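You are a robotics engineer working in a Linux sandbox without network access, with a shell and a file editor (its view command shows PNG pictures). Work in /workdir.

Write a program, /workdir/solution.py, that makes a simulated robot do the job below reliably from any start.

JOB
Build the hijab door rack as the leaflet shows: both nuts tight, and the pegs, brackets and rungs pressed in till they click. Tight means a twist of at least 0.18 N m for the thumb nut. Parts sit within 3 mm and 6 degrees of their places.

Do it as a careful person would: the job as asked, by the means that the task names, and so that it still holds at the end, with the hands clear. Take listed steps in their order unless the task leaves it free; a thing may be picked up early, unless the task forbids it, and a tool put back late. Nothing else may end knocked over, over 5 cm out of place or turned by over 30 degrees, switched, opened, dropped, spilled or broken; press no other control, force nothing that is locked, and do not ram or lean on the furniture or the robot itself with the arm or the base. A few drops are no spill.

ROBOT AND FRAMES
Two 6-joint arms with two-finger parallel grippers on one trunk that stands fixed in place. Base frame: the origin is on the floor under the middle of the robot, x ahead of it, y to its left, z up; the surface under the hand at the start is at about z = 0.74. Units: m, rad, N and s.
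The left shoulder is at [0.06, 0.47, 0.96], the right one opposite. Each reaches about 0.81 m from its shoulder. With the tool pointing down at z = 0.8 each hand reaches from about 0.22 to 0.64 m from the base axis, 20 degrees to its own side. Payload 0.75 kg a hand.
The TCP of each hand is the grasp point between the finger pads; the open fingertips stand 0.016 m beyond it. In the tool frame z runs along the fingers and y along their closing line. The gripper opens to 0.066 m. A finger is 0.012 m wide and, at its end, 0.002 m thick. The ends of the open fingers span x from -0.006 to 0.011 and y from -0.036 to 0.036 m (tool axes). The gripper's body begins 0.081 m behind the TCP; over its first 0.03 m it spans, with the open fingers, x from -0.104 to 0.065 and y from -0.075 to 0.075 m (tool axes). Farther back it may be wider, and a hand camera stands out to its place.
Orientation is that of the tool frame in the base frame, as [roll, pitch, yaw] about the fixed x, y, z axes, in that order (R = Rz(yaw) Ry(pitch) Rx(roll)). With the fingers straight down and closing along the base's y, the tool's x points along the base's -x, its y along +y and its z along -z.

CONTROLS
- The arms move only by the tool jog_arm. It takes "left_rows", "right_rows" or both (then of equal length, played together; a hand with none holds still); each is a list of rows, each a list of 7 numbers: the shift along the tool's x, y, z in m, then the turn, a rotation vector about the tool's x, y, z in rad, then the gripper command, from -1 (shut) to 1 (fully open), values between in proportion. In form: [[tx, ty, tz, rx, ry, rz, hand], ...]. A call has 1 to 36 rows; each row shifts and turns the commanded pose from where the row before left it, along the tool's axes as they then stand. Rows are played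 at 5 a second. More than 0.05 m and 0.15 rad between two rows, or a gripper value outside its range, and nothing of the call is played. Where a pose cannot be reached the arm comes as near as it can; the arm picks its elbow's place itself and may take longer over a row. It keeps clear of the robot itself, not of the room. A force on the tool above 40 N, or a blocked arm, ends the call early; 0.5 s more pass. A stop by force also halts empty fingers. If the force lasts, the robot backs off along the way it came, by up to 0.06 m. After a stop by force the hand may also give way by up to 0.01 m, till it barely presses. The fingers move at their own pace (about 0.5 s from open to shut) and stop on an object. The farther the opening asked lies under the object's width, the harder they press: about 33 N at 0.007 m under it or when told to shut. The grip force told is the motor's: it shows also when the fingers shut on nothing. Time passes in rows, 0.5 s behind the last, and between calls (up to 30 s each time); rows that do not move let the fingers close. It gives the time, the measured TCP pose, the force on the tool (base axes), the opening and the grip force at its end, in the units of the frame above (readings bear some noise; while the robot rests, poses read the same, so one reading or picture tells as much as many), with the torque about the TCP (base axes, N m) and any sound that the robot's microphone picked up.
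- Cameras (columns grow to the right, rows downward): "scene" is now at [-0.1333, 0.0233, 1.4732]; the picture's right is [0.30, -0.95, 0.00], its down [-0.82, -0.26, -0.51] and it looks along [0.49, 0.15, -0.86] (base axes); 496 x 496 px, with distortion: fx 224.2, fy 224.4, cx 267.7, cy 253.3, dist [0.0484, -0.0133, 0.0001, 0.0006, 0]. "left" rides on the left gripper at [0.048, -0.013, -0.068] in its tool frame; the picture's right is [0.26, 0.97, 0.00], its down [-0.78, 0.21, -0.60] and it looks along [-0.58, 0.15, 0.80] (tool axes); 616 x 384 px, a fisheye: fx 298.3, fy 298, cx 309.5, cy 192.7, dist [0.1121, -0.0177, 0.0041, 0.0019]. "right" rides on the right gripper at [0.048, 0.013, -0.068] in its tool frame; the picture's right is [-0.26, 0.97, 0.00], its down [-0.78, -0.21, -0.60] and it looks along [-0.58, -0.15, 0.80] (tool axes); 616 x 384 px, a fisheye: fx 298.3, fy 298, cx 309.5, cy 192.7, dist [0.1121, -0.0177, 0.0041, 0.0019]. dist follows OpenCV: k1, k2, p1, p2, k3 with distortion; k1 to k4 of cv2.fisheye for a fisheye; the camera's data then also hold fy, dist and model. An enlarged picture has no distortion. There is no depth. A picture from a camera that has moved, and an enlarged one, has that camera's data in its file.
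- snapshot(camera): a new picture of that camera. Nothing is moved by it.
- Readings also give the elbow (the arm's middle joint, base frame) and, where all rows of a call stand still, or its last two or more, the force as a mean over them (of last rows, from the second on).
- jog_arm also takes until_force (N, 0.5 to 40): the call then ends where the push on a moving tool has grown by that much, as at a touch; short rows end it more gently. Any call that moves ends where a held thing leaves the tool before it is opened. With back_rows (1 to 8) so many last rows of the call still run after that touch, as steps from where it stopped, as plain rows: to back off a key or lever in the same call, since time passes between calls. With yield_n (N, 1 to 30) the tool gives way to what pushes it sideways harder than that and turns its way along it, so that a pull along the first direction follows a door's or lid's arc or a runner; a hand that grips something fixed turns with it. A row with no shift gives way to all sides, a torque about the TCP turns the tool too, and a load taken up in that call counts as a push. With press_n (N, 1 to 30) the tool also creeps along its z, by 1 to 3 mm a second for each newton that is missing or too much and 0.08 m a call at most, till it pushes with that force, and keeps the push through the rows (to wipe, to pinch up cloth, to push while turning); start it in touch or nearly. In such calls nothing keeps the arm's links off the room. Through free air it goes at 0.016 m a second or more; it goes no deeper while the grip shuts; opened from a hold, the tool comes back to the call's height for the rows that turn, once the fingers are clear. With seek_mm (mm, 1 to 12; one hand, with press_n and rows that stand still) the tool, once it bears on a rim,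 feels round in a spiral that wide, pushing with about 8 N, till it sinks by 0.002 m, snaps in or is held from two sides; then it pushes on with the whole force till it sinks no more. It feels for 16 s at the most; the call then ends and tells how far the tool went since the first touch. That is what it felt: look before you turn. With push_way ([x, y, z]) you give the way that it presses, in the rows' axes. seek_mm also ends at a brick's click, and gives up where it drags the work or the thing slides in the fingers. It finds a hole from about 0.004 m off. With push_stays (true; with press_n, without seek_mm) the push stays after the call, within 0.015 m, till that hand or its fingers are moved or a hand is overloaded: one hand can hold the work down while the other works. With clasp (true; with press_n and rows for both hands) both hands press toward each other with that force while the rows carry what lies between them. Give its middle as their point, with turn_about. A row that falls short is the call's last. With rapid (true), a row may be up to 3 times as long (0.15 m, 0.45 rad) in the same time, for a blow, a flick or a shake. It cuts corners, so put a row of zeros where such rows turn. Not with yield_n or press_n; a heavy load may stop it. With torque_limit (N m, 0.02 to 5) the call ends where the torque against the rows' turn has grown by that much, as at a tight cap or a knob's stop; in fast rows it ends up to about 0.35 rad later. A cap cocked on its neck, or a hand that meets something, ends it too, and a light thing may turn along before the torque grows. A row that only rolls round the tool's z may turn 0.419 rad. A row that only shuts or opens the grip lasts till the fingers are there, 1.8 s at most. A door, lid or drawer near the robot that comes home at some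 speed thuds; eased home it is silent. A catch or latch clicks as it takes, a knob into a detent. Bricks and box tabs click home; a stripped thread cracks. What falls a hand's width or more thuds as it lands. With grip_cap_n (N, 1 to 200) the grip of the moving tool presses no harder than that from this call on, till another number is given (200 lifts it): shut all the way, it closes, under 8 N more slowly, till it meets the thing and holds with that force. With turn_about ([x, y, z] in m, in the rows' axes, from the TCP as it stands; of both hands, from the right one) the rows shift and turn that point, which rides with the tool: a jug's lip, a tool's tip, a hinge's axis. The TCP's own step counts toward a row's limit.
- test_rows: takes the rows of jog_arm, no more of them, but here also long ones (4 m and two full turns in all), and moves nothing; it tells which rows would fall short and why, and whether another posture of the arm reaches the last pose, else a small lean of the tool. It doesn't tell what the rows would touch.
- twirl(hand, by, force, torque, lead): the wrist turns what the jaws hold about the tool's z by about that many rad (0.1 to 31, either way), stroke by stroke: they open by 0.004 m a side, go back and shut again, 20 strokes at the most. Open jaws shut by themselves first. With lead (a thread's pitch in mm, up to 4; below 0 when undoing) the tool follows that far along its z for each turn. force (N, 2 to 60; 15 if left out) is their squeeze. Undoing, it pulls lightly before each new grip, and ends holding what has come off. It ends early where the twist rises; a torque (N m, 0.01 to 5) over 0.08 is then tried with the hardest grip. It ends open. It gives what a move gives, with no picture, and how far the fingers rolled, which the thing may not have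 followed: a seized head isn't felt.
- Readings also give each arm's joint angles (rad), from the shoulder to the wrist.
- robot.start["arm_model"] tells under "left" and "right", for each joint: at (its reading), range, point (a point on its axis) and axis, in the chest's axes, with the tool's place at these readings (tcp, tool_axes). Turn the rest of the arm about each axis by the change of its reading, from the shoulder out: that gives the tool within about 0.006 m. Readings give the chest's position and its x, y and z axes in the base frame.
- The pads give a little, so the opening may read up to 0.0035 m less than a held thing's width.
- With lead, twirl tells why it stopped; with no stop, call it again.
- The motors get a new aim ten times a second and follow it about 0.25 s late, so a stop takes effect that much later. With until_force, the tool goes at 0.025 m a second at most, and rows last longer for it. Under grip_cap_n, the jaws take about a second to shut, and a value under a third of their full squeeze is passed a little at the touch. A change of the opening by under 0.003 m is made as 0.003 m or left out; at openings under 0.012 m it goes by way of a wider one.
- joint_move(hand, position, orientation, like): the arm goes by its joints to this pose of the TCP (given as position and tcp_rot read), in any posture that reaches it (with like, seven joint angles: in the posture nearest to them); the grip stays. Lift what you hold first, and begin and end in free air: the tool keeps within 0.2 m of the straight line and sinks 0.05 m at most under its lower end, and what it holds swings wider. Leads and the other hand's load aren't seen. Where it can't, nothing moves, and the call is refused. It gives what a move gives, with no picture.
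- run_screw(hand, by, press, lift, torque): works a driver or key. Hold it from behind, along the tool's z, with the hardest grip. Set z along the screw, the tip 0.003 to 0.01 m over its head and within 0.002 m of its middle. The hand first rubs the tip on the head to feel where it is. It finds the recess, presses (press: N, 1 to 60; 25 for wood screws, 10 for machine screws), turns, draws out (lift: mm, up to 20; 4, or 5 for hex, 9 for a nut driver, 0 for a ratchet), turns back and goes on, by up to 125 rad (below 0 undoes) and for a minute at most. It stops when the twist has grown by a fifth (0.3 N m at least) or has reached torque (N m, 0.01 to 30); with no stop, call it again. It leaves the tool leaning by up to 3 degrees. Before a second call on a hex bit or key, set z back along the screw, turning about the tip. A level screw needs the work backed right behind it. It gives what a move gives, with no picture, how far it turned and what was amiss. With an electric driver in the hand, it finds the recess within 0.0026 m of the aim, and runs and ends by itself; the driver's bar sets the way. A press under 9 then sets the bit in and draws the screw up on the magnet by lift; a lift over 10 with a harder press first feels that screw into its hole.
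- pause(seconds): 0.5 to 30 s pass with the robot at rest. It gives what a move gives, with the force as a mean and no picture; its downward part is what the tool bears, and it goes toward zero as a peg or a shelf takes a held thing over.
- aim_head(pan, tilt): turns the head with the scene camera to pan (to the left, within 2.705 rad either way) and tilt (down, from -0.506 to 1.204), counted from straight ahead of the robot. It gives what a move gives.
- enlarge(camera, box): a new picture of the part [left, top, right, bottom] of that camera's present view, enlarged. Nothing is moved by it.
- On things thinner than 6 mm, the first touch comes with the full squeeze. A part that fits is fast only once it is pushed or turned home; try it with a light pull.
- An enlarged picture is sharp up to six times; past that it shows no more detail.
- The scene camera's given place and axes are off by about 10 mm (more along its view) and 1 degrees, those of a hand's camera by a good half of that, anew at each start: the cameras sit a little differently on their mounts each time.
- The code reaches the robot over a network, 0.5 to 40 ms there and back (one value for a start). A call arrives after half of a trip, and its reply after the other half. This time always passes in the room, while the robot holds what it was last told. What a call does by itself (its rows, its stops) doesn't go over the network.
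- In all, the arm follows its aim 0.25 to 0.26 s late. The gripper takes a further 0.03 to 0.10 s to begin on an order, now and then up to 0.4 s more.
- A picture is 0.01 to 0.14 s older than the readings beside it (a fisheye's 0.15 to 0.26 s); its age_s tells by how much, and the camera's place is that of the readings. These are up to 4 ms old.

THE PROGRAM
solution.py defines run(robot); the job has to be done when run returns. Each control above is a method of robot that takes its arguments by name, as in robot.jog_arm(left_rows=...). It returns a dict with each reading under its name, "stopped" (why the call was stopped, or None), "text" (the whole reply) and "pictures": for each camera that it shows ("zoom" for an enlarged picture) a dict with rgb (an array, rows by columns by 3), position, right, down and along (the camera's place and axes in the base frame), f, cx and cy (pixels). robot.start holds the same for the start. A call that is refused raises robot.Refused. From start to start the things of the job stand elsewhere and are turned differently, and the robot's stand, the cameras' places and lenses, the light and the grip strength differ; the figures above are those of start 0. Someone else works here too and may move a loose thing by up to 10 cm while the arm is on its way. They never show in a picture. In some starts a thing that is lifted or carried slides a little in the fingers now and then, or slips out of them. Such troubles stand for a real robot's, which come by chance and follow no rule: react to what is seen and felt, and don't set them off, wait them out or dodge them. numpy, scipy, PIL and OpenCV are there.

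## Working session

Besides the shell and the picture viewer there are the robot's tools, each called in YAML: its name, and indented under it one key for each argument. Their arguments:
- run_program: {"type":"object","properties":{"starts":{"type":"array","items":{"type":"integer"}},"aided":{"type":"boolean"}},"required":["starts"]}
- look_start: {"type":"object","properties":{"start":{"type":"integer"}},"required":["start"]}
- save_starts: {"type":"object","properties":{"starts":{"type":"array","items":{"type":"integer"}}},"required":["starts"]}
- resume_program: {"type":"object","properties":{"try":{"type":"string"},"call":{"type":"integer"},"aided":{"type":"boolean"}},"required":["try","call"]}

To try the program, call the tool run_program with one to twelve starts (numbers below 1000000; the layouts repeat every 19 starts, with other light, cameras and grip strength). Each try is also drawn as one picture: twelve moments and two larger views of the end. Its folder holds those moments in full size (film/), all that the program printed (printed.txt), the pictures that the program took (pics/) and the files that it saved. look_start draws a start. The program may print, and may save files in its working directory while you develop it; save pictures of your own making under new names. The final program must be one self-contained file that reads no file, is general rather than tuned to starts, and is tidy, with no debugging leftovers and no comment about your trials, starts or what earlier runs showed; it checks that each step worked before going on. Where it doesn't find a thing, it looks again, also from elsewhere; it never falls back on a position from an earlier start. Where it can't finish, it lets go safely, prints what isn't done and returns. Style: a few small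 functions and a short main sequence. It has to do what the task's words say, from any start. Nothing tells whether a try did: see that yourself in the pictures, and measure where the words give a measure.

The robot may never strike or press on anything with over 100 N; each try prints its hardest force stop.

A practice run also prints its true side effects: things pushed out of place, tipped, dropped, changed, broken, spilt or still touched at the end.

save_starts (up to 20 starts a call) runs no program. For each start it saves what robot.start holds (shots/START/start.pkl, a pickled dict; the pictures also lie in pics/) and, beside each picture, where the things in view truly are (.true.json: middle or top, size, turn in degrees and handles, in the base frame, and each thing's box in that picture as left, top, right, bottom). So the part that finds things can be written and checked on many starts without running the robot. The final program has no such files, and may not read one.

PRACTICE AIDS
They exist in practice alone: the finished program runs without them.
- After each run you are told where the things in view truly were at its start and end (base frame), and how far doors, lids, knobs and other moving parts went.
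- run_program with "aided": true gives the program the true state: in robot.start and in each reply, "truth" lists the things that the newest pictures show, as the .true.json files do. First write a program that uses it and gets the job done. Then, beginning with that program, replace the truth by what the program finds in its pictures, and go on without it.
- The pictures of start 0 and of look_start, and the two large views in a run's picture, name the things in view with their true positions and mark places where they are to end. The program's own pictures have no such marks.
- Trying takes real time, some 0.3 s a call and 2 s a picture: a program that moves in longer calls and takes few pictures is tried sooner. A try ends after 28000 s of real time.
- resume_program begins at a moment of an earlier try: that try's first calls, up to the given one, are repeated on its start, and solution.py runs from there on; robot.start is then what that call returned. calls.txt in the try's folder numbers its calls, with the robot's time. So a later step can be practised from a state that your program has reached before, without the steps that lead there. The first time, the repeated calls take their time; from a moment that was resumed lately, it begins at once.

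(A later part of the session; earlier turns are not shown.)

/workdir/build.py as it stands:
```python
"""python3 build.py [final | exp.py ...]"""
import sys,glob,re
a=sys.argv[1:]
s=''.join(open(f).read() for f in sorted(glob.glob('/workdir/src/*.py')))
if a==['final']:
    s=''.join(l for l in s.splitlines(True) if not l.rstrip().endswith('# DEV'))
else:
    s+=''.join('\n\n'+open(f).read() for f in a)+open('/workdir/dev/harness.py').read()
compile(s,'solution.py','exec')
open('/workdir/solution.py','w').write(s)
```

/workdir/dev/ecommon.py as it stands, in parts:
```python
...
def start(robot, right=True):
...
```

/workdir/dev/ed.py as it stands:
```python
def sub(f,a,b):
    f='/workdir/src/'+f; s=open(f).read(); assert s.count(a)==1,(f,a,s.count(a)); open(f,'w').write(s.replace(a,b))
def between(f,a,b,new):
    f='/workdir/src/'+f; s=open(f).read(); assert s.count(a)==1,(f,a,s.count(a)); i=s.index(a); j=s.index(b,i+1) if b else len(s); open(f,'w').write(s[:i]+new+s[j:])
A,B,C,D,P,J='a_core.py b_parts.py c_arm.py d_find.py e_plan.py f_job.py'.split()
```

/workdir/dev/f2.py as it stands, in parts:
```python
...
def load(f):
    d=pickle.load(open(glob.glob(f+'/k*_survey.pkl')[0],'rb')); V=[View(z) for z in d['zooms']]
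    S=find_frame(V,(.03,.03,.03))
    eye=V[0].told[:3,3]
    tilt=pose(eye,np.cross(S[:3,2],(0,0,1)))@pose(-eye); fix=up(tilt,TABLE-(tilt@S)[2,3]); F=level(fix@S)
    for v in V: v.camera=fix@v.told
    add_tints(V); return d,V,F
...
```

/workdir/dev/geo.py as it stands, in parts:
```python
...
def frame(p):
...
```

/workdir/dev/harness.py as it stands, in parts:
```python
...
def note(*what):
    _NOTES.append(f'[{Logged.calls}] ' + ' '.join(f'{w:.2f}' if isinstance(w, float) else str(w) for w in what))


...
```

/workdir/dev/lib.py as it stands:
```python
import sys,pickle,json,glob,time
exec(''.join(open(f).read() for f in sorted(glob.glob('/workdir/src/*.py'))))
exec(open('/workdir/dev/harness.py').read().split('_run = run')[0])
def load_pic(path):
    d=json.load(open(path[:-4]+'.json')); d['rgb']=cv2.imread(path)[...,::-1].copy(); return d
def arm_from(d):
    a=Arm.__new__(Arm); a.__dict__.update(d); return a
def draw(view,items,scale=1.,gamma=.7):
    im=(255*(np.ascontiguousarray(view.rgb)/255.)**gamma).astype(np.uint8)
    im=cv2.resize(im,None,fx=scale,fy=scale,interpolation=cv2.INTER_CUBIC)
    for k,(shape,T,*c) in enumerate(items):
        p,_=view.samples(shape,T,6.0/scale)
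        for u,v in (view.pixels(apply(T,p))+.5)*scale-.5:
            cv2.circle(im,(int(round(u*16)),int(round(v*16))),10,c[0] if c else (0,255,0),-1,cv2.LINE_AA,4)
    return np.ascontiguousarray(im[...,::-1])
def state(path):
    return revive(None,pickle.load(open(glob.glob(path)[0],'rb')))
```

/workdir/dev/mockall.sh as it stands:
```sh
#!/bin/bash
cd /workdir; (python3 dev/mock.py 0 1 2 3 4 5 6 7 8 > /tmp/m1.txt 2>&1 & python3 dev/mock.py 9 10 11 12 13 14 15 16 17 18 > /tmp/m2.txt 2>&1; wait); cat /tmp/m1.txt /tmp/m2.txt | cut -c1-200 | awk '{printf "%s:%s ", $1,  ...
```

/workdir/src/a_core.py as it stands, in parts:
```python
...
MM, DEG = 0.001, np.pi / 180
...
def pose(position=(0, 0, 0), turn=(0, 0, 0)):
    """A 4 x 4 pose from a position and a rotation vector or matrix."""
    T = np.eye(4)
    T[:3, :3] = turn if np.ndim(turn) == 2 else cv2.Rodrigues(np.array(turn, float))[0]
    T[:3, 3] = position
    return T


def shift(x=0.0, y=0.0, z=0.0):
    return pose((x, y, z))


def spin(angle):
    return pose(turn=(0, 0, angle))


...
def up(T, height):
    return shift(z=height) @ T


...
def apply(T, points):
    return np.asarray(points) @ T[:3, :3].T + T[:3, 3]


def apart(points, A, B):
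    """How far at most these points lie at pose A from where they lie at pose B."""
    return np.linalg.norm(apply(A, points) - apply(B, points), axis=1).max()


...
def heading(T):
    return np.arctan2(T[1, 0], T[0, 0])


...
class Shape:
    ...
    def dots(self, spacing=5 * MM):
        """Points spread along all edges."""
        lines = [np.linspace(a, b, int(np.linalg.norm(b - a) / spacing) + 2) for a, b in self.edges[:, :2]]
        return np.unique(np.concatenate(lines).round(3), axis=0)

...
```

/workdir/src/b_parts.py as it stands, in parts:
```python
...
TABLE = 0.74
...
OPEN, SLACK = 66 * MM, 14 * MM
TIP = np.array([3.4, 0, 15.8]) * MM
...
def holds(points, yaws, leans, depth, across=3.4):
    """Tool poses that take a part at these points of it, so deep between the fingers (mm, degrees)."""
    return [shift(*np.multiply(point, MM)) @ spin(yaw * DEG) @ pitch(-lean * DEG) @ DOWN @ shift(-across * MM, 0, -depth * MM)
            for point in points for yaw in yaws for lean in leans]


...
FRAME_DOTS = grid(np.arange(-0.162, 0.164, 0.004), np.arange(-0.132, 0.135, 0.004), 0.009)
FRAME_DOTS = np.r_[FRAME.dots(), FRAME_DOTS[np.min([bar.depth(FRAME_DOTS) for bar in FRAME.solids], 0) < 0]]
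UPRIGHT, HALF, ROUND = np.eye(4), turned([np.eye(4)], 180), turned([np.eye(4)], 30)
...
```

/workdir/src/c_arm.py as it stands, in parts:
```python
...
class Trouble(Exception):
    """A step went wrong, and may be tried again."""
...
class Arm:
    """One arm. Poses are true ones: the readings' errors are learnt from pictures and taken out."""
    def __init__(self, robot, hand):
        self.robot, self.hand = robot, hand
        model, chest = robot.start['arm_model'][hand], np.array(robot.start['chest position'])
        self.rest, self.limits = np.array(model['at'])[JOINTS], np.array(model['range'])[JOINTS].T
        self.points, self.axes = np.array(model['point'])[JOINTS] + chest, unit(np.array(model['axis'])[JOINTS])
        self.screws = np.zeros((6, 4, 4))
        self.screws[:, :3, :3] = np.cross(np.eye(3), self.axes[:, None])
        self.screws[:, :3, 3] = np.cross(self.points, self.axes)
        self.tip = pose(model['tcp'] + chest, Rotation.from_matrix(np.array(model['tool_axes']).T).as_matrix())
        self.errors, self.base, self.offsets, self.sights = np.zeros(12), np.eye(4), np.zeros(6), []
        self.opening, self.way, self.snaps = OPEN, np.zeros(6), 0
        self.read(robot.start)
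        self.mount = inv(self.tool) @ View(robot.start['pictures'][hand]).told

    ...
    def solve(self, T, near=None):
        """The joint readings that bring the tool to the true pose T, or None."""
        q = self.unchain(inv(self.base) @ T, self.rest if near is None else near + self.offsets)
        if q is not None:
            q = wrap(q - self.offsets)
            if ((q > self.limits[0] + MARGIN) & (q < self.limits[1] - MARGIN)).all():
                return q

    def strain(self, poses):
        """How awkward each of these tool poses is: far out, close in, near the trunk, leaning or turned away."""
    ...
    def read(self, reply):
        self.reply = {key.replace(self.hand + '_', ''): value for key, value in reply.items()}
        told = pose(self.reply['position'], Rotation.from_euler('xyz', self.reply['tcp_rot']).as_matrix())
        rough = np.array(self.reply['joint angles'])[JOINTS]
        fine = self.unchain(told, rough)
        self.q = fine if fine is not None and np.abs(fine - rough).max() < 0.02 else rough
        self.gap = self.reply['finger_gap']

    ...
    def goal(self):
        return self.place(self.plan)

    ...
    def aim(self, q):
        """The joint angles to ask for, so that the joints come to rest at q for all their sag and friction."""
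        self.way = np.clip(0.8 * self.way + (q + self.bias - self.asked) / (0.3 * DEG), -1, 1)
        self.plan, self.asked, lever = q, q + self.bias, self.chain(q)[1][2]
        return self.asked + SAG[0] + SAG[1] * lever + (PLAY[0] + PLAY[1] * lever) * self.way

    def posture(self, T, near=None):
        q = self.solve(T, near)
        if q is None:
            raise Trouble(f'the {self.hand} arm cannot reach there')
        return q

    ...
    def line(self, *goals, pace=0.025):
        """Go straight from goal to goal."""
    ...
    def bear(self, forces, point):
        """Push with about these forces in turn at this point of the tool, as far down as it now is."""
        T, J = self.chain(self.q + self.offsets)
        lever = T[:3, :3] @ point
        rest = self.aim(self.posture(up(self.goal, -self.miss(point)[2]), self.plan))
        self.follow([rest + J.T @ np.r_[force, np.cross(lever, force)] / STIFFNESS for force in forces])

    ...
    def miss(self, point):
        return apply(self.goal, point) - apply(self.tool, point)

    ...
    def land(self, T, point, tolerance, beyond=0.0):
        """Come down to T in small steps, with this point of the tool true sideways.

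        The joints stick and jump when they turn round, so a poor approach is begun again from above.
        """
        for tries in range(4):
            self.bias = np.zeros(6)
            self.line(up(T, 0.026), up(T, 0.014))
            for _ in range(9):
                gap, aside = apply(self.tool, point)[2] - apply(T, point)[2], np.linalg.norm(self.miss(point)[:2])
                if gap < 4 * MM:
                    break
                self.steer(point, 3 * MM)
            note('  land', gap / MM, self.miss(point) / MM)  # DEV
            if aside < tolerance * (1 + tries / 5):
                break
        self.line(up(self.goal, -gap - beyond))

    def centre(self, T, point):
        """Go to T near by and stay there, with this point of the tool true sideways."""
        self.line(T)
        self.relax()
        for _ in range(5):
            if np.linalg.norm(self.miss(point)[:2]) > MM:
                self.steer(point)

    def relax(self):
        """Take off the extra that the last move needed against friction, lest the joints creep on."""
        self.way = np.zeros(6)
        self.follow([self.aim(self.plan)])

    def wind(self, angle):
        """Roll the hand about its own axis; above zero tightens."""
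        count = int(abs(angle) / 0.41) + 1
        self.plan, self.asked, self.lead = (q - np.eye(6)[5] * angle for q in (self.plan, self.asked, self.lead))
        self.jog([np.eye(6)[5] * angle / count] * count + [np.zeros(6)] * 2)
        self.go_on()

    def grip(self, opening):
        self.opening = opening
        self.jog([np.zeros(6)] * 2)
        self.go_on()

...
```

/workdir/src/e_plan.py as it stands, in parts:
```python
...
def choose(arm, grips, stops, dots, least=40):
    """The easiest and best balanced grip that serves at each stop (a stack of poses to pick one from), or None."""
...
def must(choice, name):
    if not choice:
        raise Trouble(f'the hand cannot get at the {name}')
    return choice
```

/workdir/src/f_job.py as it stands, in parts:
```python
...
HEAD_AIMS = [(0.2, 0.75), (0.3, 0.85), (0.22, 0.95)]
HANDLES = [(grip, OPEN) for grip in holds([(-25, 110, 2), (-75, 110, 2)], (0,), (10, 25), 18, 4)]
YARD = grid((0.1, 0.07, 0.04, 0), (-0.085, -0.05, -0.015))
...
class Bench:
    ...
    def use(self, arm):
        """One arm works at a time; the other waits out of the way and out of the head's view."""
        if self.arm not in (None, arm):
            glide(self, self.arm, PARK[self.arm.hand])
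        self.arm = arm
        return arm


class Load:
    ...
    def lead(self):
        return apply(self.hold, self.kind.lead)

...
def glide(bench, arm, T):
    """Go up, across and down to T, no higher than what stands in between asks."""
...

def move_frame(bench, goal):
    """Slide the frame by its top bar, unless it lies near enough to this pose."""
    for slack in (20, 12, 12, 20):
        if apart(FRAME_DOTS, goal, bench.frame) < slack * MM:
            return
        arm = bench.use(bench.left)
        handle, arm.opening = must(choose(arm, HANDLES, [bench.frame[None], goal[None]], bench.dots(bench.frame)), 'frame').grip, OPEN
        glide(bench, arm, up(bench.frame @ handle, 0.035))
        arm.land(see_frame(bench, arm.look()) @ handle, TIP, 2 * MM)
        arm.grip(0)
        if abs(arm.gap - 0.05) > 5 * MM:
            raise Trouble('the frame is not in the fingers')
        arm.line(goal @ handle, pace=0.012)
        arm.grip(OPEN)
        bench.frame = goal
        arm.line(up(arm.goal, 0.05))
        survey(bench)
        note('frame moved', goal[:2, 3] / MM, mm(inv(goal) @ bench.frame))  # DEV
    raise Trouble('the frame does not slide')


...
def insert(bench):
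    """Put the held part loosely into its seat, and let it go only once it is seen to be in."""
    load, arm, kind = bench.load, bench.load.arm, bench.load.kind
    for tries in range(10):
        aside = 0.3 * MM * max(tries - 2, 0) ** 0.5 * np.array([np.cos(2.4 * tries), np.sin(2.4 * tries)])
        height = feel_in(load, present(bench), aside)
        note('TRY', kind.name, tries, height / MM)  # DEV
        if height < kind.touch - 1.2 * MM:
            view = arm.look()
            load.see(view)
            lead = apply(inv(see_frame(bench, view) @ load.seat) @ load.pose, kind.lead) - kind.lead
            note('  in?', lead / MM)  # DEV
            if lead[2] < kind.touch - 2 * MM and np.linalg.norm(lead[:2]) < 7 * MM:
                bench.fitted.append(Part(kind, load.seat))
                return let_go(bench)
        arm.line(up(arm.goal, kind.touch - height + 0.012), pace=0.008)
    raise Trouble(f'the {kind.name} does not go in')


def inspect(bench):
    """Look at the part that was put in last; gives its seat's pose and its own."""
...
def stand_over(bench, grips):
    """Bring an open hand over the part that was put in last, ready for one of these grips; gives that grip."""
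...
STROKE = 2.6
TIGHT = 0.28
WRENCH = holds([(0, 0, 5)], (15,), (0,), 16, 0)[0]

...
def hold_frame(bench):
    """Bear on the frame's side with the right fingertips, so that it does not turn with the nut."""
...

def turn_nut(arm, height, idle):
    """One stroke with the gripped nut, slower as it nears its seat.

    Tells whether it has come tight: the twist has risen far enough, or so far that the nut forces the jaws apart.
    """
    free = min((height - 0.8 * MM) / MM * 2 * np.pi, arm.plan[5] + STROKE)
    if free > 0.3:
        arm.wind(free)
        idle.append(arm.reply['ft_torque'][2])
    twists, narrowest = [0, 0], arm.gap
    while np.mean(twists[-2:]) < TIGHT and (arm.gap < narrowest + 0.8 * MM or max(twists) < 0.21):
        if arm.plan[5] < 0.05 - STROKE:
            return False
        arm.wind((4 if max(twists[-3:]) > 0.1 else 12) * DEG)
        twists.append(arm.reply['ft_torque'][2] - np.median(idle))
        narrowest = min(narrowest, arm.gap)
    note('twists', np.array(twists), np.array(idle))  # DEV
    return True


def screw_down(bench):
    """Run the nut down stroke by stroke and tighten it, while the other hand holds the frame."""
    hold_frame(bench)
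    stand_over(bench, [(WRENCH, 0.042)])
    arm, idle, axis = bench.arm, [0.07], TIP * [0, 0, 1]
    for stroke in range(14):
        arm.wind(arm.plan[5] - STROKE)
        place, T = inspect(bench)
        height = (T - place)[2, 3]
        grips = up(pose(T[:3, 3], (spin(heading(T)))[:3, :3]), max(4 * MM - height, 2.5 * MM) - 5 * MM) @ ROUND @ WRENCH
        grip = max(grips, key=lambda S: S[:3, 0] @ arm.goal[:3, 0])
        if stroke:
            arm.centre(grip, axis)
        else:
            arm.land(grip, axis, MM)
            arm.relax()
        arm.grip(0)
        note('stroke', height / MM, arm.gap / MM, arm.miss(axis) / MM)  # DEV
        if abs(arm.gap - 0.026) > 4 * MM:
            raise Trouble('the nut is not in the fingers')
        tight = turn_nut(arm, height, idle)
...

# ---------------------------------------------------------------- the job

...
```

```bash
cd /workdir && cat dev/mock.py | head -70; awk -F'[][]' '$2>=30 && $2<=150' runs/042_start73/notes.txt | grep -v -E "locate|part " | cut -c1-170
```

```text
exec(open('/workdir/dev/lib.py').read())
class Rb:
    class Refused(Exception): pass
class V:
    blinds=[]; camera=np.eye(4)
show=lambda *a,**k:None; save=lambda *a:None
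def call(self,control,**o):
    self.reply.update(stopped=None,text='',time_s=0.,ft_torque=[0,0,.5 if getattr(self,'slow',0) else .07],contact_force=[0,0,0])
    if hasattr(self,'plan'): self.q=self.plan
    if self.opening>0: self.gap=self.was=self.opening
    elif self.gap==self.was: self.gap=.05 if self.was==OPEN else .026 if self.was==.042 else self.was-SLACK
    self.slow=1
Arm.call=call
def bear(self,forces,point):
    if B.load and forces[0][2]<-3: self.line(up(self.goal,-.002))
Arm.bear=bear
def press(self,t): self.snaps+=1
Arm.press=press
def look(self): v=V(); v.blinds=[]; return v
Arm.look=look
def locate(view,shape,T,pivot,spread,**k): return (pivot if sys._getframe(1).f_code.co_name=='inspect' else T),1.
def survey(b): b.use(None)
def find_missing(*a): pass
def sight_rungs(b): b.use(None)
def persist(b,step,*d): return step(b,*d)
for s in map(int,sys.argv[1:]):
    r=Rb(); r.start=pickle.load(open(f'/workdir/shots/{s}/start.pkl','rb')); th={}; _NOTES.clear(); t0=time.time()
    for f in glob.glob(f'/workdir/shots/{s}/pics/*.true.json'):
        for t in json.load(open(f))['things']: th[(t['name'],tuple(t['centre']))]=t
    g=lambda n,dz=0:[shift(*t['centre'][:2],t['foot_top_z'][0]+dz)@spin(t['yaw']*DEG) for t in th.values() if t['name']==n]
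    B=Bench(r); B.frame=g('rack frame')[0]; B.edge=.215 if s==15 else .25; B.clutter=np.array([[.39,-.27,.76]])
    P=sorted(g('scarf peg',.011),key=lambda T:T[0,3]); P.append(pose((P[3]-P[2])[:3,3])@P[3])
    B.loose=[Part(PLATE,T) for T in g('hanging plate')]+[Part(PEG,T) for T in P]+[Part(BRACKET,T) for T in g('rung bracket')]+[Part(RUNG,T) for T in g('rung',.009)]+[Part(NUT,shift(x,y,TABLE)) for x,y in((.3,.55),(.36,.52))]
    for a in (B.left,B.right): a.was=0; a.travel(PARK[a.hand])
    try: draw_frame(B); A=B.frame[:2,3]; [install(B,n) for n in range(18)]; end='ok'
    except Trouble as e: end='TROUBLE '+str(e)+' '+str([f.name for f in _tb.extract_tb(e.__traceback__)][3:])
    w=[l.split() for l in _NOTES if 'FETCH' in l or 'STAGE' in l]
    print(s,f'{time.time()-t0:.0f}s',A,B.frame[:2,3],end,' '.join(f'{"S" if l[1]=="STAGE" else l[2][:2]}{l[3][0].upper()}{float(l[4]):.0f}/{float(l[-1]):.0f}' for l in w if l[2]!='nut' and (l[2]!='peg' or float(l[4])>3)),flush=True)
    if end!="ok" and len(sys.argv)<3:
        for kind,T in B.loose:
            if kind is STEPS[len(B.fitted)][0]:
                for arm in (B.left,B.right):
                    c=choose(arm,kind.grips,[T@kind.turns],B.dots(T),100); st=min(arm.strain(T@kind.turns@g).min() for g,_ in kind.grips)
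                    print('    ',kind.name,T[:2,3],round(heading(T)/DEG),arm.hand,'bound',round(st,1),c and (round(c.strain,1),round(np.arccos(-c.grip[2,2])/DEG),round(c.opening/MM)))
                    if not c and st<40:
                        for g,o in kind.grips:
                            for S in T@kind.turns:
                                W=S@g
                                if arm.strain(W[None])[0]<25:
                                    q=arm.unchain(W,arm.rest); near=apply(inv(W),B.dots(T))
                                    print('       ',apply(g,[0,0,.012])/MM,round(np.arccos(-g[2,2])/DEG),round(arm.strain(W[None])[0],1),q,arm.reaches(W),[(round((apply(W,s.corners)[:,2].min()-TABLE)/MM),round(s.depth(near).min()/MM)) for s in BODY.solids+finger_shape(o).solids])
[34] frame found 0.91 [524.39 213.9  739.93   0.    -0.   -93.39]
[47]   land 10.68 [ -1.64   0.56 -25.42]
[52]   land 1.32 [ 2.44 -0.28  0.68]
[58]   land 3.34 [ 2.56 -1.13 -4.34]
[60] TROUBLE the frame is not in the fingers draw_frame/move_frame
[74] frame found 0.91 [524.47 213.9  739.93   0.    -0.   -93.39]
[84]   land 3.45 [-1.21  0.57 -7.45]
[86] TROUBLE the frame is not in the fingers draw_frame/move_frame
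[100] frame found 0.91 [525.9  213.82 739.94  -0.     0.   -93.49]
[113]   land 11.00 [ -1.24   0.43 -24.  ]
[113] TROUBLE the left arm cannot reach there draw_frame/move_frame/land/line/route/posture
[128] frame found 0.91 [518.94 214.51 740.06   0.     0.   -92.8 ]
[136]   land -0.11 [ 0.47 -0.22  2.11]
[147] frame found 0.89 [397.18 227.53 740.22  -0.02   0.01 -89.1 ]
[147] frame moved [394.49 228.83] [1.3  2.69 0.   0.   0.   0.9 ]
[150] learn [ 3.53 -6.33  0.01] [ 0.02  0.02 -0.   -0.2  -0.23  0.43  0.27  0.51 -3.06] res [0. 0. 0. 0. 0. 0.]
```

```bash
cd /workdir && python3 - <<'E'
import pickle,numpy as np
np.set_printoptions(linewidth=200, suppress=True, precision=1)
L=pickle.load(open('runs/042_start73/log.pkl','rb'))
for n,name,a,r in L:
    if (35<=n<=60 or 129<=n<=139) and name=='jog_arm' and 'left_rows' in a:
        print(n,len(a['left_rows']),np.array(r['left_position'])*1000,np.array(r['left_tcp_rot'])*57.3,r['left_contact_force'],r['left_finger_gap'],np.array(r['left_joint angles'])[[0,1,3,4,5,6]]*57.3, np.array(r['left_elbow'])*1000)
E
ls runs/042_start73/ | head -40; cat shots/16/pics/*scene.true.json | python3 -c "
import json,sys
for t in json.load(sys.stdin)['things']: print(t['name'],t['centre'],t.get('size'),t.get('yaw'))"
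```

```text
35 32 [626.7 239.7 795.2] [177.1  10.4  92.3] [-9.5, 3.7, 0.6] 0.066 [ 19.3  62.4  38.2   8.9  73.  -70.3] [ 337.   373.  1045.9]
38 2 [632.3 237.5 777.1] [176.2  10.7  92. ] [2.2, -2.5, 1.4] 0.066 [ 19.3  65.2  36.2   9.   71.4 -70.7] [ 340.   372.1 1032. ]
39 1 [628.7 237.6 770.3] [177.3  10.7  92. ] [-10.1, 4.1, 1.5] 0.066 [ 19.3  65.8  36.1   9.4  71.8 -70.9] [ 341.   371.1 1029.1]
40 1 [633.4 236.6 771.3] [176.2  11.   92. ] [1.1, 0.0, 1.3] 0.066 [ 19.3  66.   35.7   9.3  70.9 -70.9] [ 340.9  370.9 1028.1]
41 1 [633.7 237.2 772.9] [176.1  10.8  91.9] [-2.4, 1.6, 2.3] 0.066 [ 19.3  66.   35.4   9.   71.3 -70.9] [ 340.9  370.9 1028.1]
42 1 [630.  238.8 768.6] [177.   10.4  91.9] [-13.4, 4.7, 3.0] 0.066 [ 19.3  66.   36.1   9.   71.6 -70.9] [ 340.9  370.9 1028.1]
43 1 [632.8 237.2 768.2] [176.1  10.9  91.7] [-14.3, 4.0, 3.5] 0.066 [ 19.3  66.   36.3   9.2  70.3 -71.2] [ 340.9  370.9 1028.1]
44 1 [632.8 237.3 769.9] [176.2  10.9  91.7] [-19.4, 6.5, 6.0] 0.066 [ 19.3  65.9  36.1   9.2  70.7 -71.1] [ 340.9  370.9 1028.1]
45 1 [632.3 237.4 770.3] [176.3  10.8  91.7] [-19.9, 6.6, 6.1] 0.066 [ 19.3  65.9  36.1   9.2  70.9 -71.2] [ 340.9  370.9 1028.1]
46 1 [634.8 236.6 772.5] [175.8  11.1  91.6] [-11.7, 4.0, 5.9] 0.066 [ 19.3  66.   35.5   9.2  70.8 -71.2] [ 342.   370.9 1027.9]
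47 1 [632.8 237.3 774.1] [176.3  10.8  91.5] [-26.1, 8.4, 8.0] 0.066 [ 19.3  65.8  35.5   9.1  71.6 -71.2] [ 341.  371. 1029.]
48 4 [633.1 236.6 775.4] [176.4  11.   92.2] [-3.5, 1.8, 1.5] 0.066 [ 19.3  65.8  35.3   9.3  71.7 -70.6] [ 341.  372. 1029.]
49 1 [630.2 238.2 768.1] [177.   10.6  92.4] [2.5, -1.5, 1.2] 0.066 [ 19.3  66.1  36.    9.1  71.4 -70.5] [ 342.   370.8 1027.1]
50 1 [632.8 237.5 775.1] [176.5  10.8  92.2] [-16.6, 5.8, 3.9] 0.066 [ 19.3  65.7  35.4   9.1  71.8 -70.5] [ 341.   372.1 1029.2]
51 1 [632.8 237.7 770.7] [176.4  10.8  92.3] [-1.8, -0.2, 2.1] 0.066 [ 19.3  66.   35.7   9.1  71.1 -70.5] [ 342.   371.1 1028. ]
52 1 [629.  238.1 762.8] [177.1  10.7  91.9] [1.8, -0.7, 2.7] 0.066 [ 19.3  66.3  36.7   9.4  70.7 -71.2] [ 342.   370.9 1026. ]
53 3 [630.6 237.9 774.6] [176.8  10.8  92.1] [0.2, 0.0, 1.4] 0.066 [ 19.3  65.4  36.2   9.3  71.6 -70.8] [ 340.9  371.9 1031.1]
54 1 [629.7 238.2 769.6] [177.1  10.7  92.2] [-10.7, 4.2, 1.9] 0.066 [ 19.3  65.9  36.2   9.3  71.5 -70.8] [ 340.9  371.9 1027.9]
55 1 [631.6 237.6 770.8] [176.6  10.9  92.1] [-12.3, 4.8, 2.9] 0.066 [ 19.3  65.8  36.    9.3  71.2 -70.9] [ 340.9  371.9 1027.9]
56 1 [634.3 236.7 774.3] [176.   11.1  91.9] [-16.9, 5.7, 4.0] 0.066 [ 19.3  65.8  35.6   9.3  71.1 -70.9] [ 340.9  371.9 1029. ]
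57 1 [634.7 236.9 773.8] [175.9  11.1  92. ] [-4.9, 1.1, 4.1] 0.066 [ 19.3  65.9  35.3   9.2  71.1 -70.8] [ 342.   372.1 1028.2]
58 1 [628.9 238.9 764.8] [177.2  10.6  92.1] [-15.6, 5.1, 3.6] 0.066 [ 19.3  66.   36.7   9.3  70.9 -71. ] [ 342.1  371.9 1026.9]
59 1 [631.7 238.1 765.4] [176.5  10.8  92.1] [-7.0, 2.8, 3.3] 0.066 [ 19.3  66.2  36.4   9.2  70.4 -70.9] [ 342.1  371.9 1026.9]
60 2 [632.9 237.7 771.7] [176.3  10.9  91.9] [-14.8, 4.5, 4.8] 0.0 [ 19.3  65.9  35.7   9.2  71.2 -71. ] [ 341.9  372.  1027.9]
129 31 [621.7 239.8 798.6] [176.8  10.6  92.7] [-9.3, 4.2, 0.4] 0.066 [ 19.5  59.8  42.7   9.   70.7 -70. ] [ 333.1  374.1 1060. ]
132 2 [625.3 238.7 777.8] [176.1  10.8  92.5] [0.7, 0.5, 2.1] 0.066 [ 19.5  62.   42.5   9.1  68.1 -70.6] [ 335.9  372.1 1048. ]
133 1 [621.7 239.8 770.5] [176.8  10.6  92.5] [-7.6, 3.3, 1.9] 0.066 [ 19.5  62.3  43.2   9.2  67.8 -70.8] [ 336.   372.1 1047.1]
134 1 [622.3 239.5 767.2] [176.9  10.5  92.5] [-8.5, 2.1, 1.9] 0.066 [ 19.5  62.9  42.7   9.2  67.8 -70.8] [ 336.8  371.9 1044. ]
135 1 [625.8 239.  766.1] [175.9  10.8  92.3] [-1.8, 0.4, 0.7] 0.066 [ 19.5  63.1  42.5   9.1  66.8 -70.9] [ 337.9  372.1 1042.9]
136 1 [624.  239.9 761.4] [176.3  10.5  92.4] [-8.3, 2.0, 1.5] 0.066 [ 19.5  63.5  42.6   9.1  66.8 -70.9] [ 338.1  371.9 1040. ]
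137 1 [624.2 239.9 761.3] [176.3  10.5  92.4] [-0.5, -1.5, 1.2] 0.066 [ 19.5  63.6  42.4   9.1  66.9 -70.9] [ 338.1  371.9 1040. ]
138 2 [624.3 241.4 761.6] [176.3  10.1  92.2] [-4.7, 1.7, 1.2] 0.0497 [ 19.5  63.6  42.4   8.6  67.1 -70.9] [ 338.1  371.9 1040. ]
139 13 [500.3 260.3 761.4] [176.5  10.9  96. ] [6.5, -0.7, -3.9] 0.0497 [ 22.3  38.7  92.9  12.1  40.8 -70.1] [ 276.7  380.8 1156.9]
calls.txt
film
film.png
k0009_survey.pkl
k0034_survey.pkl
k0074_survey.pkl
k0100_survey.pkl
k0128_survey.pkl
k0147_survey.pkl
k0172_state0.pkl
k0172_survey.pkl
k0202_state1.pkl
k0245_state2.pkl
k0400_state3.pkl
k0562_state4.pkl
k0581_survey.pkl
k0637_state5.pkl
k0686_state6.pkl
k0728_state7.pkl
k0774_state8.pkl
k0791_survey.pkl
k0841_state9.pkl
k0912_state10.pkl
k0991_state11.pkl
k1076_state12.pkl
k1142_state13.pkl
k1187_state14.pkl
k1235_state15.pkl
k1241_survey.pkl
k1292_state16.pkl
k1298_survey.pkl
k1358_state17.pkl
k1364_survey.pkl
k1419_state18.pkl
log.pkl
notes.txt
pics
printed.txt
solution.py
v0009_stock0.jpg
rack frame [0.519, 0.223, 0.755] [0.328, 0.27, 0.03] -92.0
hanging plate [0.476, 0.545, 0.755] [0.024, 0.066, 0.004] -80.0
hanging plate [0.573, 0.562, 0.755] [0.024, 0.066, 0.004] -80.0
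rung bracket [0.338, -0.19, 0.761] [0.016, 0.026, 0.042] -127.0
rung bracket [0.428, -0.183, 0.761] [0.016, 0.026, 0.042] -92.0
rung bracket [0.442, -0.144, 0.761] [0.016, 0.026, 0.042] -80.0
rung bracket [0.502, -0.167, 0.761] [0.016, 0.026, 0.042] -104.0
rung bracket [0.664, -0.073, 0.761] [0.016, 0.026, 0.042] -94.0
rung bracket [0.559, -0.192, 0.761] [0.016, 0.026, 0.042] -94.0
rung [0.464, 0.0, 0.759] [0.344, 0.018, 0.018] -2.0
rung [0.462, -0.048, 0.759] [0.344, 0.018, 0.018] -2.0
rung [0.461, -0.096, 0.759] [0.344, 0.018, 0.018] -2.0
scarf peg [0.355, 0.449, 0.773] [0.021, 0.021, 0.061] 90.0
scarf peg [0.409, 0.449, 0.773] [0.021, 0.021, 0.061] 90.0
scarf peg [0.463, 0.449, 0.773] [0.021, 0.021, 0.061] 90.0
scarf peg [0.517, 0.449, 0.773] [0.021, 0.021, 0.061] 90.0
```

```bash
cd /workdir && python3 - <<'E'
import pickle,numpy as np,glob
s=pickle.load(open('shots/16/start.pkl','rb'))
print(np.array(s['arm_model']['left']['range'])*57.3)
for d in sorted(glob.glob('runs/042_start*')):
    try: L=pickle.load(open(d+'/log.pkl','rb'))
    except: continue
    q=np.array([r['left_joint angles'] for n,name,a,r in L if 'left_joint angles' in r])*57.3
    p=np.array([r['right_joint angles'] for n,name,a,r in L if 'left_joint angles' in r])*57.3
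    i=q[:,1].argmax(); j=p[:,1].argmax(); print(d[-2:],q[i].round(0),p[j].round(0))
E
ls shots/16/pics
```

```text
[[-175.013109  175.013109]
 [-104.007522   70.005129]
 [   0.          0.      ]
 [   2.000343  178.013337]
 [-175.013109  175.013109]
 [-105.00798   126.009003]
 [-175.013109  175.013109]]
59 [ 62.  60.   0.  49.  22.  51. -46.] [ 56.  63.   0.  34.  11.  68. -39.]
60 [ 45.  67.   0.  32.   2.  80. 134.] [ 56.  63.   0.  33.  11.  72. -36.]
61 [ 51.  63.   0.  45. -25.  59.  62.] [66. 62.  0. 43.  6. 56. -9.]
62 [ 62.  63.   0.  43. -20.  65.  70.] [ 64.  60.   0.  38.  -0.  76. -30.]
63 [ 64.  62.   0.  45. -17.  65.  76.] [67. 63.  0. 43.  2. 58. -8.]
65 [ 14.  64.   0.  41.  11.  74. -83.] [ 69.  63.   0.  44.  -1.  53. -10.]
70 [ 62.  63.   0.  45. -19.  64.  68.] [ 64.  60.   0.  41.  17.  51. -33.]
72 [ 63.  61.   0.  46. -21.  65.  76.] [ 33.  65.   0.  42. -37.  48.  64.]
73 [ 19.  66.   0.  37.   9.  71. -71.] [ 39.  67.   0.  39. -25.  38.  41.]
74 [ 59.  61.   0.  48. -20.  63.  67.] [ 65.  61.   0.  39.  13.  55. -34.]
75 [ 63.  65.   0.  40. -18.  69.  76.] [ 34.  67.   0.  42.  16.  27. -22.]
000_left.json
000_left.png
000_left.true.json
000_right.json
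000_right.png
000_right.true.json
000_scene.json
000_scene.png
000_scene.true.json
```

View /workdir/runs/042_start73/film.png

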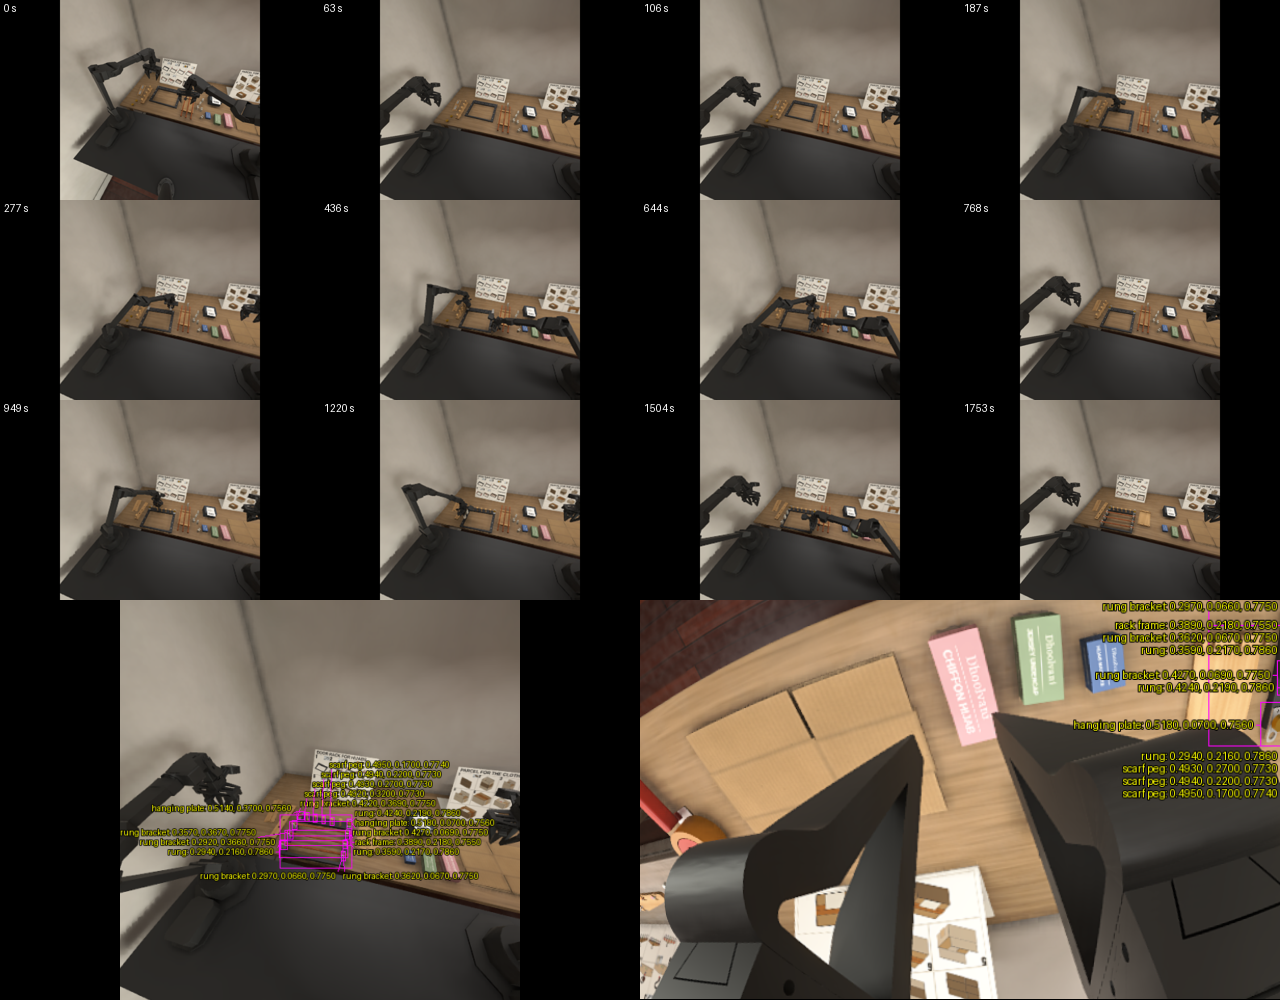

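```bash
cd /workdir && cat dev/lib.py | head -20; cat > dev/handles.py <<'E'
exec(open('/workdir/dev/lib.py').read())
class Rb: pass
for s in range(19):
    r=Rb(); r.start=pickle.load(open(f'/workdir/shots/{s}/start.pkl','rb'))
    t=[t for t in json.load(open(f'/workdir/shots/{s}/pics/000_scene.true.json'))['things'] if t['name']=='rack frame'][0]
    F=shift(*t['centre'][:2],TABLE)@spin(t['yaw']*DEG); arm=Arm(r,'left'); out=[]
    for x in (-25,-75,-110):
        for lean in (10,25):
            g=holds([(x,110,2)],(0,),(lean,),18,4)[0]; q=arm.solve(F@g)
            out.append(f"{arm.strain((F@g)[None])[0]+(g[0,3]/.08)**2:5.1f}/{q[1]/DEG if q is not None else 0:.0f}")
    print(s,t['centre'][:2],' '.join(out))
E
python3 dev/handles.py
```

```text
import sys,pickle,json,glob,time
exec(''.join(open(f).read() for f in sorted(glob.glob('/workdir/src/*.py'))))
exec(open('/workdir/dev/harness.py').read().split('_run = run')[0])
def load_pic(path):
    d=json.load(open(path[:-4]+'.json')); d['rgb']=cv2.imread(path)[...,::-1].copy(); return d
def arm_from(d):
    a=Arm.__new__(Arm); a.__dict__.update(d); return a
def draw(view,items,scale=1.,gamma=.7):
    im=(255*(np.ascontiguousarray(view.rgb)/255.)**gamma).astype(np.uint8)
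    im=cv2.resize(im,None,fx=scale,fy=scale,interpolation=cv2.INTER_CUBIC)
    for k,(shape,T,*c) in enumerate(items):
        p,_=view.samples(shape,T,6.0/scale)
        for u,v in (view.pixels(apply(T,p))+.5)*scale-.5:
            cv2.circle(im,(int(round(u*16)),int(round(v*16))),10,c[0] if c else (0,255,0),-1,cv2.LINE_AA,4)
    return np.ascontiguousarray(im[...,::-1])
def state(path):
    return revive(None,pickle.load(open(glob.glob(path)[0],'rb')))
0 [0.501, 0.216]   2.4/62   2.2/59   1.9/57   3.0/56   2.8/55   4.1/55
1 [0.461, 0.211]   0.9/54   2.0/52   1.8/50   3.0/50   2.8/49   4.1/49
2 [0.441, 0.232]   0.9/48   2.0/47   1.8/45   3.0/45   2.8/44   4.2/44
3 [0.458, 0.213]   0.8/52   2.0/50   1.7/48   2.9/47   2.8/46   4.1/46
4 [0.488, 0.224]   1.6/60   2.1/58   1.9/56   3.1/56   2.9/55   4.2/55
5 [0.484, 0.203]   1.3/59   2.0/56   1.7/54   3.0/53   2.8/52   4.1/52
6 [0.464, 0.217]   1.1/57   2.2/56   1.9/54   3.1/54   3.0/53   4.3/54
7 [0.462, 0.219]   0.9/52   2.0/50   1.7/48   2.9/48   2.8/47   4.1/46
8 [0.508, 0.222]   4.5/67   3.6/64   3.4/62   3.7/61   3.8/60   4.6/60
9 [0.453, 0.222]   0.8/49   1.9/46   1.6/45   2.9/44   2.7/43   4.0/42
10 [0.49, 0.227]   1.9/60   2.2/59   2.0/57   3.1/57   2.9/56   4.2/56
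11 [0.513, 0.209]   inf/0   3.9/65   3.8/63   3.7/62   3.9/61   4.5/60
12 [0.487, 0.218]   3.2/64   3.3/63   3.1/61   3.9/62   3.8/60   5.0/62
13 [0.469, 0.211]   1.2/58   2.2/57   1.9/55   3.1/55   3.0/54   4.3/54
14 [0.414, 0.199]   0.8/46   2.0/45   1.7/43   2.9/43   2.8/42   4.1/42
15 [0.411, 0.178]   0.8/48   1.9/46   1.7/44   2.9/43   2.7/42   4.0/42
16 [0.519, 0.223]   inf/0   5.1/67   4.9/66   4.9/64   5.0/64   5.6/64
17 [0.486, 0.226]   1.6/60   2.2/58   1.9/56   3.1/56   2.9/55   4.2/55
18 [0.427, 0.226]   0.8/45   1.9/43   1.7/41   2.9/41   2.7/40   4.0/40
```

```bash
cd /workdir && cp -r src /tmp/src_042 && python3 - <<'E'
exec(open('/workdir/dev/ed.py').read())
# handles
sub(J,"holds([(-25, 110, 2), (-75, 110, 2)], (0,), (10, 25), 18, 4)]","holds([(x, 110, 2) for x in (-25, -75, -105)], (0,), (10, 20), 18, 4)]")
between(J,"def move_frame(bench, goal):","        glide(bench, arm, up(bench.frame @ handle, 0.035))",'''def frame_handle(bench, goal):
    """The left hand's grip on the top bar for a slide to this pose, with no deeper a stoop of the shoulder than need be."""
    postures = [bench.left.solve(bench.frame @ grip) for grip, _ in HANDLES]
    stoops = [np.inf if q is None else max(q[1], 62 * DEG) for q in postures]
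    handles = [handle for handle, stoop in zip(HANDLES, stoops) if stoop < min(stoops) + DEG]
    return must(choose(bench.left, handles, [bench.frame[None], goal[None]], bench.dots(bench.frame)), 'frame').grip


def move_frame(bench, goal):
    """Slide the frame by its top bar, unless it lies near enough to this pose."""
    for slack in (20, 12, 12, 20):
        if apart(FRAME_DOTS, goal, bench.frame) < slack * MM:
            return
        arm, handle = bench.use(bench.left), frame_handle(bench, goal)
        arm.opening = OPEN
''')
sub(J,"np.linalg.norm(lead[:2]) < 7 * MM","np.linalg.norm(lead[:2]) < 4.5 * MM")
# bearing
between(C,"    def centre(self, T, point):","    def relax(self):","")
sub(C,'''        rest = self.aim(self.posture(up(self.goal, -self.miss(point)[2]), self.plan))
''','''        q = self.posture(up(self.goal, -self.miss(point)[2] - self.hover), self.plan)
        self.asked = q + self.bias
        rest = self.aim(q)
''')
sub(C,"self.opening, self.way, self.snaps = OPEN, np.zeros(6), 0","self.opening, self.way, self.hover, self.snaps = OPEN, np.zeros(6), 0.0, 0")
sub(C,'''        self.line(up(self.goal, -gap - beyond))
''','''        self.hover = np.clip(-self.miss(point)[2], 0, 2 * MM)
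        self.line(up(self.goal, -gap - beyond))
''')
between(J,"def turn_nut(arm, height, idle):","# ---------------------------------------------------------------- the job",'''def turn_nut(arm, height, idle):
    """One stroke with the gripped nut, slower as it nears its seat; it ends early if the nut shifts in the jaws.

    Tells whether it has come tight: the twist has risen far enough, or so far that the nut forces the jaws apart.
    """
    free = min((height - 0.8 * MM) / MM * 2 * np.pi, arm.plan[5] + STROKE)
    if free > 0.3:
        arm.wind(free)
        idle.append(arm.reply['ft_torque'][2])
    twists, gap = [0, 0], arm.gap
    while np.mean(twists[-2:]) < TIGHT:
        if abs(arm.gap - gap) > 0.8 * MM or arm.plan[5] < 0.05 - STROKE:
            note('ended', np.array(twists), gap / MM, arm.gap / MM)  # DEV
            return arm.gap > gap + 0.8 * MM and max(twists) > 0.21
        arm.wind((4 if max(twists[-3:]) > 0.1 else 12) * DEG)
        twists.append(arm.reply['ft_torque'][2] - np.median(idle))
    note('twists', np.array(twists), np.array(idle))  # DEV
    return True


def grip_nut(bench):
    """Roll the open hand back for a stroke and take the nut by two flats; gives the nut's height over its seat."""
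    arm, axis = bench.arm, TIP * [0, 0, 1]
    arm.wind(arm.plan[5] - STROKE)
    place, T = inspect(bench)
    height = (T - place)[2, 3]
    grips = shift(*T[:3, 3]) @ spin(heading(T)) @ shift(z=max(4 * MM - height, 2.5 * MM)) @ ROUND @ WRENCH
    arm.land(max(grips, key=lambda S: S[:3, 0] @ arm.goal[:3, 0]), axis, MM)
    arm.relax()
    arm.grip(0)
    note('stroke', height / MM, arm.gap / MM, arm.miss(axis) / MM, (apply(arm.tool, TIP)[2] - place[2, 3]) / MM)  # DEV
    if abs(arm.gap - 0.026) > 4 * MM:
        raise Trouble('the nut is not in the fingers')
    return height


def screw_down(bench):
    """Run the nut down stroke by stroke and tighten it, while the other hand holds the frame."""
    hold_frame(bench)
    stand_over(bench, [(WRENCH, 0.042)])
    arm, idle = bench.arm, [0.07]
    for _ in range(16):
        tight = turn_nut(arm, grip_nut(bench), idle)
        arm.grip(0.042)
        arm.line(up(arm.goal, 0.032))
        if tight:
            break
    place, T = inspect(bench)
    bench.use(None)
    bench.right.bear([(0, 0, 0)], TIP)
    bench.use(bench.right).line(up(bench.right.goal, 0.04))
    if not tight or (T - place)[2, 3] > 1.5 * MM:
        raise Trouble('the nut does not run down')


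''')
sub(J,"WRENCH = holds([(0, 0, 5)], (15,), (0,), 16, 0)[0]","WRENCH = holds([(0, 0, 0)], (15,), (0,), 16, 0)[0]")
sub(J,"stand_over(bench, [(WRENCH, 0.042)])","stand_over(bench, [(up(WRENCH, 5 * MM), 0.042)])")
E
grep -n "hover" src/*.py; sed -i 's/for lean in (10,25)/for lean in (10,20)/; s/-110/-105/' dev/handles.py; python3 dev/handles.py | sed -n '9p;12p;13p;17p'; bash dev/mockall.sh
```

```text
src/c_arm.py:38:        self.opening, self.way, self.hover, self.snaps = OPEN, np.zeros(6), 0.0, 0
src/c_arm.py:189:        q = self.posture(up(self.goal, -self.miss(point)[2] - self.hover), self.plan)
src/c_arm.py:236:        self.hover = np.clip(-self.miss(point)[2], 0, 2 * MM)
8 [0.508, 0.222]   4.5/67   3.6/64   3.4/62   3.4/61   3.7/61   4.0/60
11 [0.513, 0.209]   inf/0   4.1/66   3.8/63   3.5/62   3.8/61   4.0/60
12 [0.487, 0.218]   3.2/64   3.1/63   3.1/61   3.5/61   3.7/60   4.3/61
16 [0.519, 0.223]   inf/0   5.3/68   4.9/66   4.6/65   5.0/64   5.1/63
0:ok 1:ok 2:ok 3:ok 4:ok 5:ok 6:ok 7:ok 8:ok 9:ok 10:ok 11:ok 12:ok 13:ok 14:ok 15:ok 16:ok 17:ok 18:ok 
```

```bash
cd /workdir && python3 build.py
```

```text
(no output)
```

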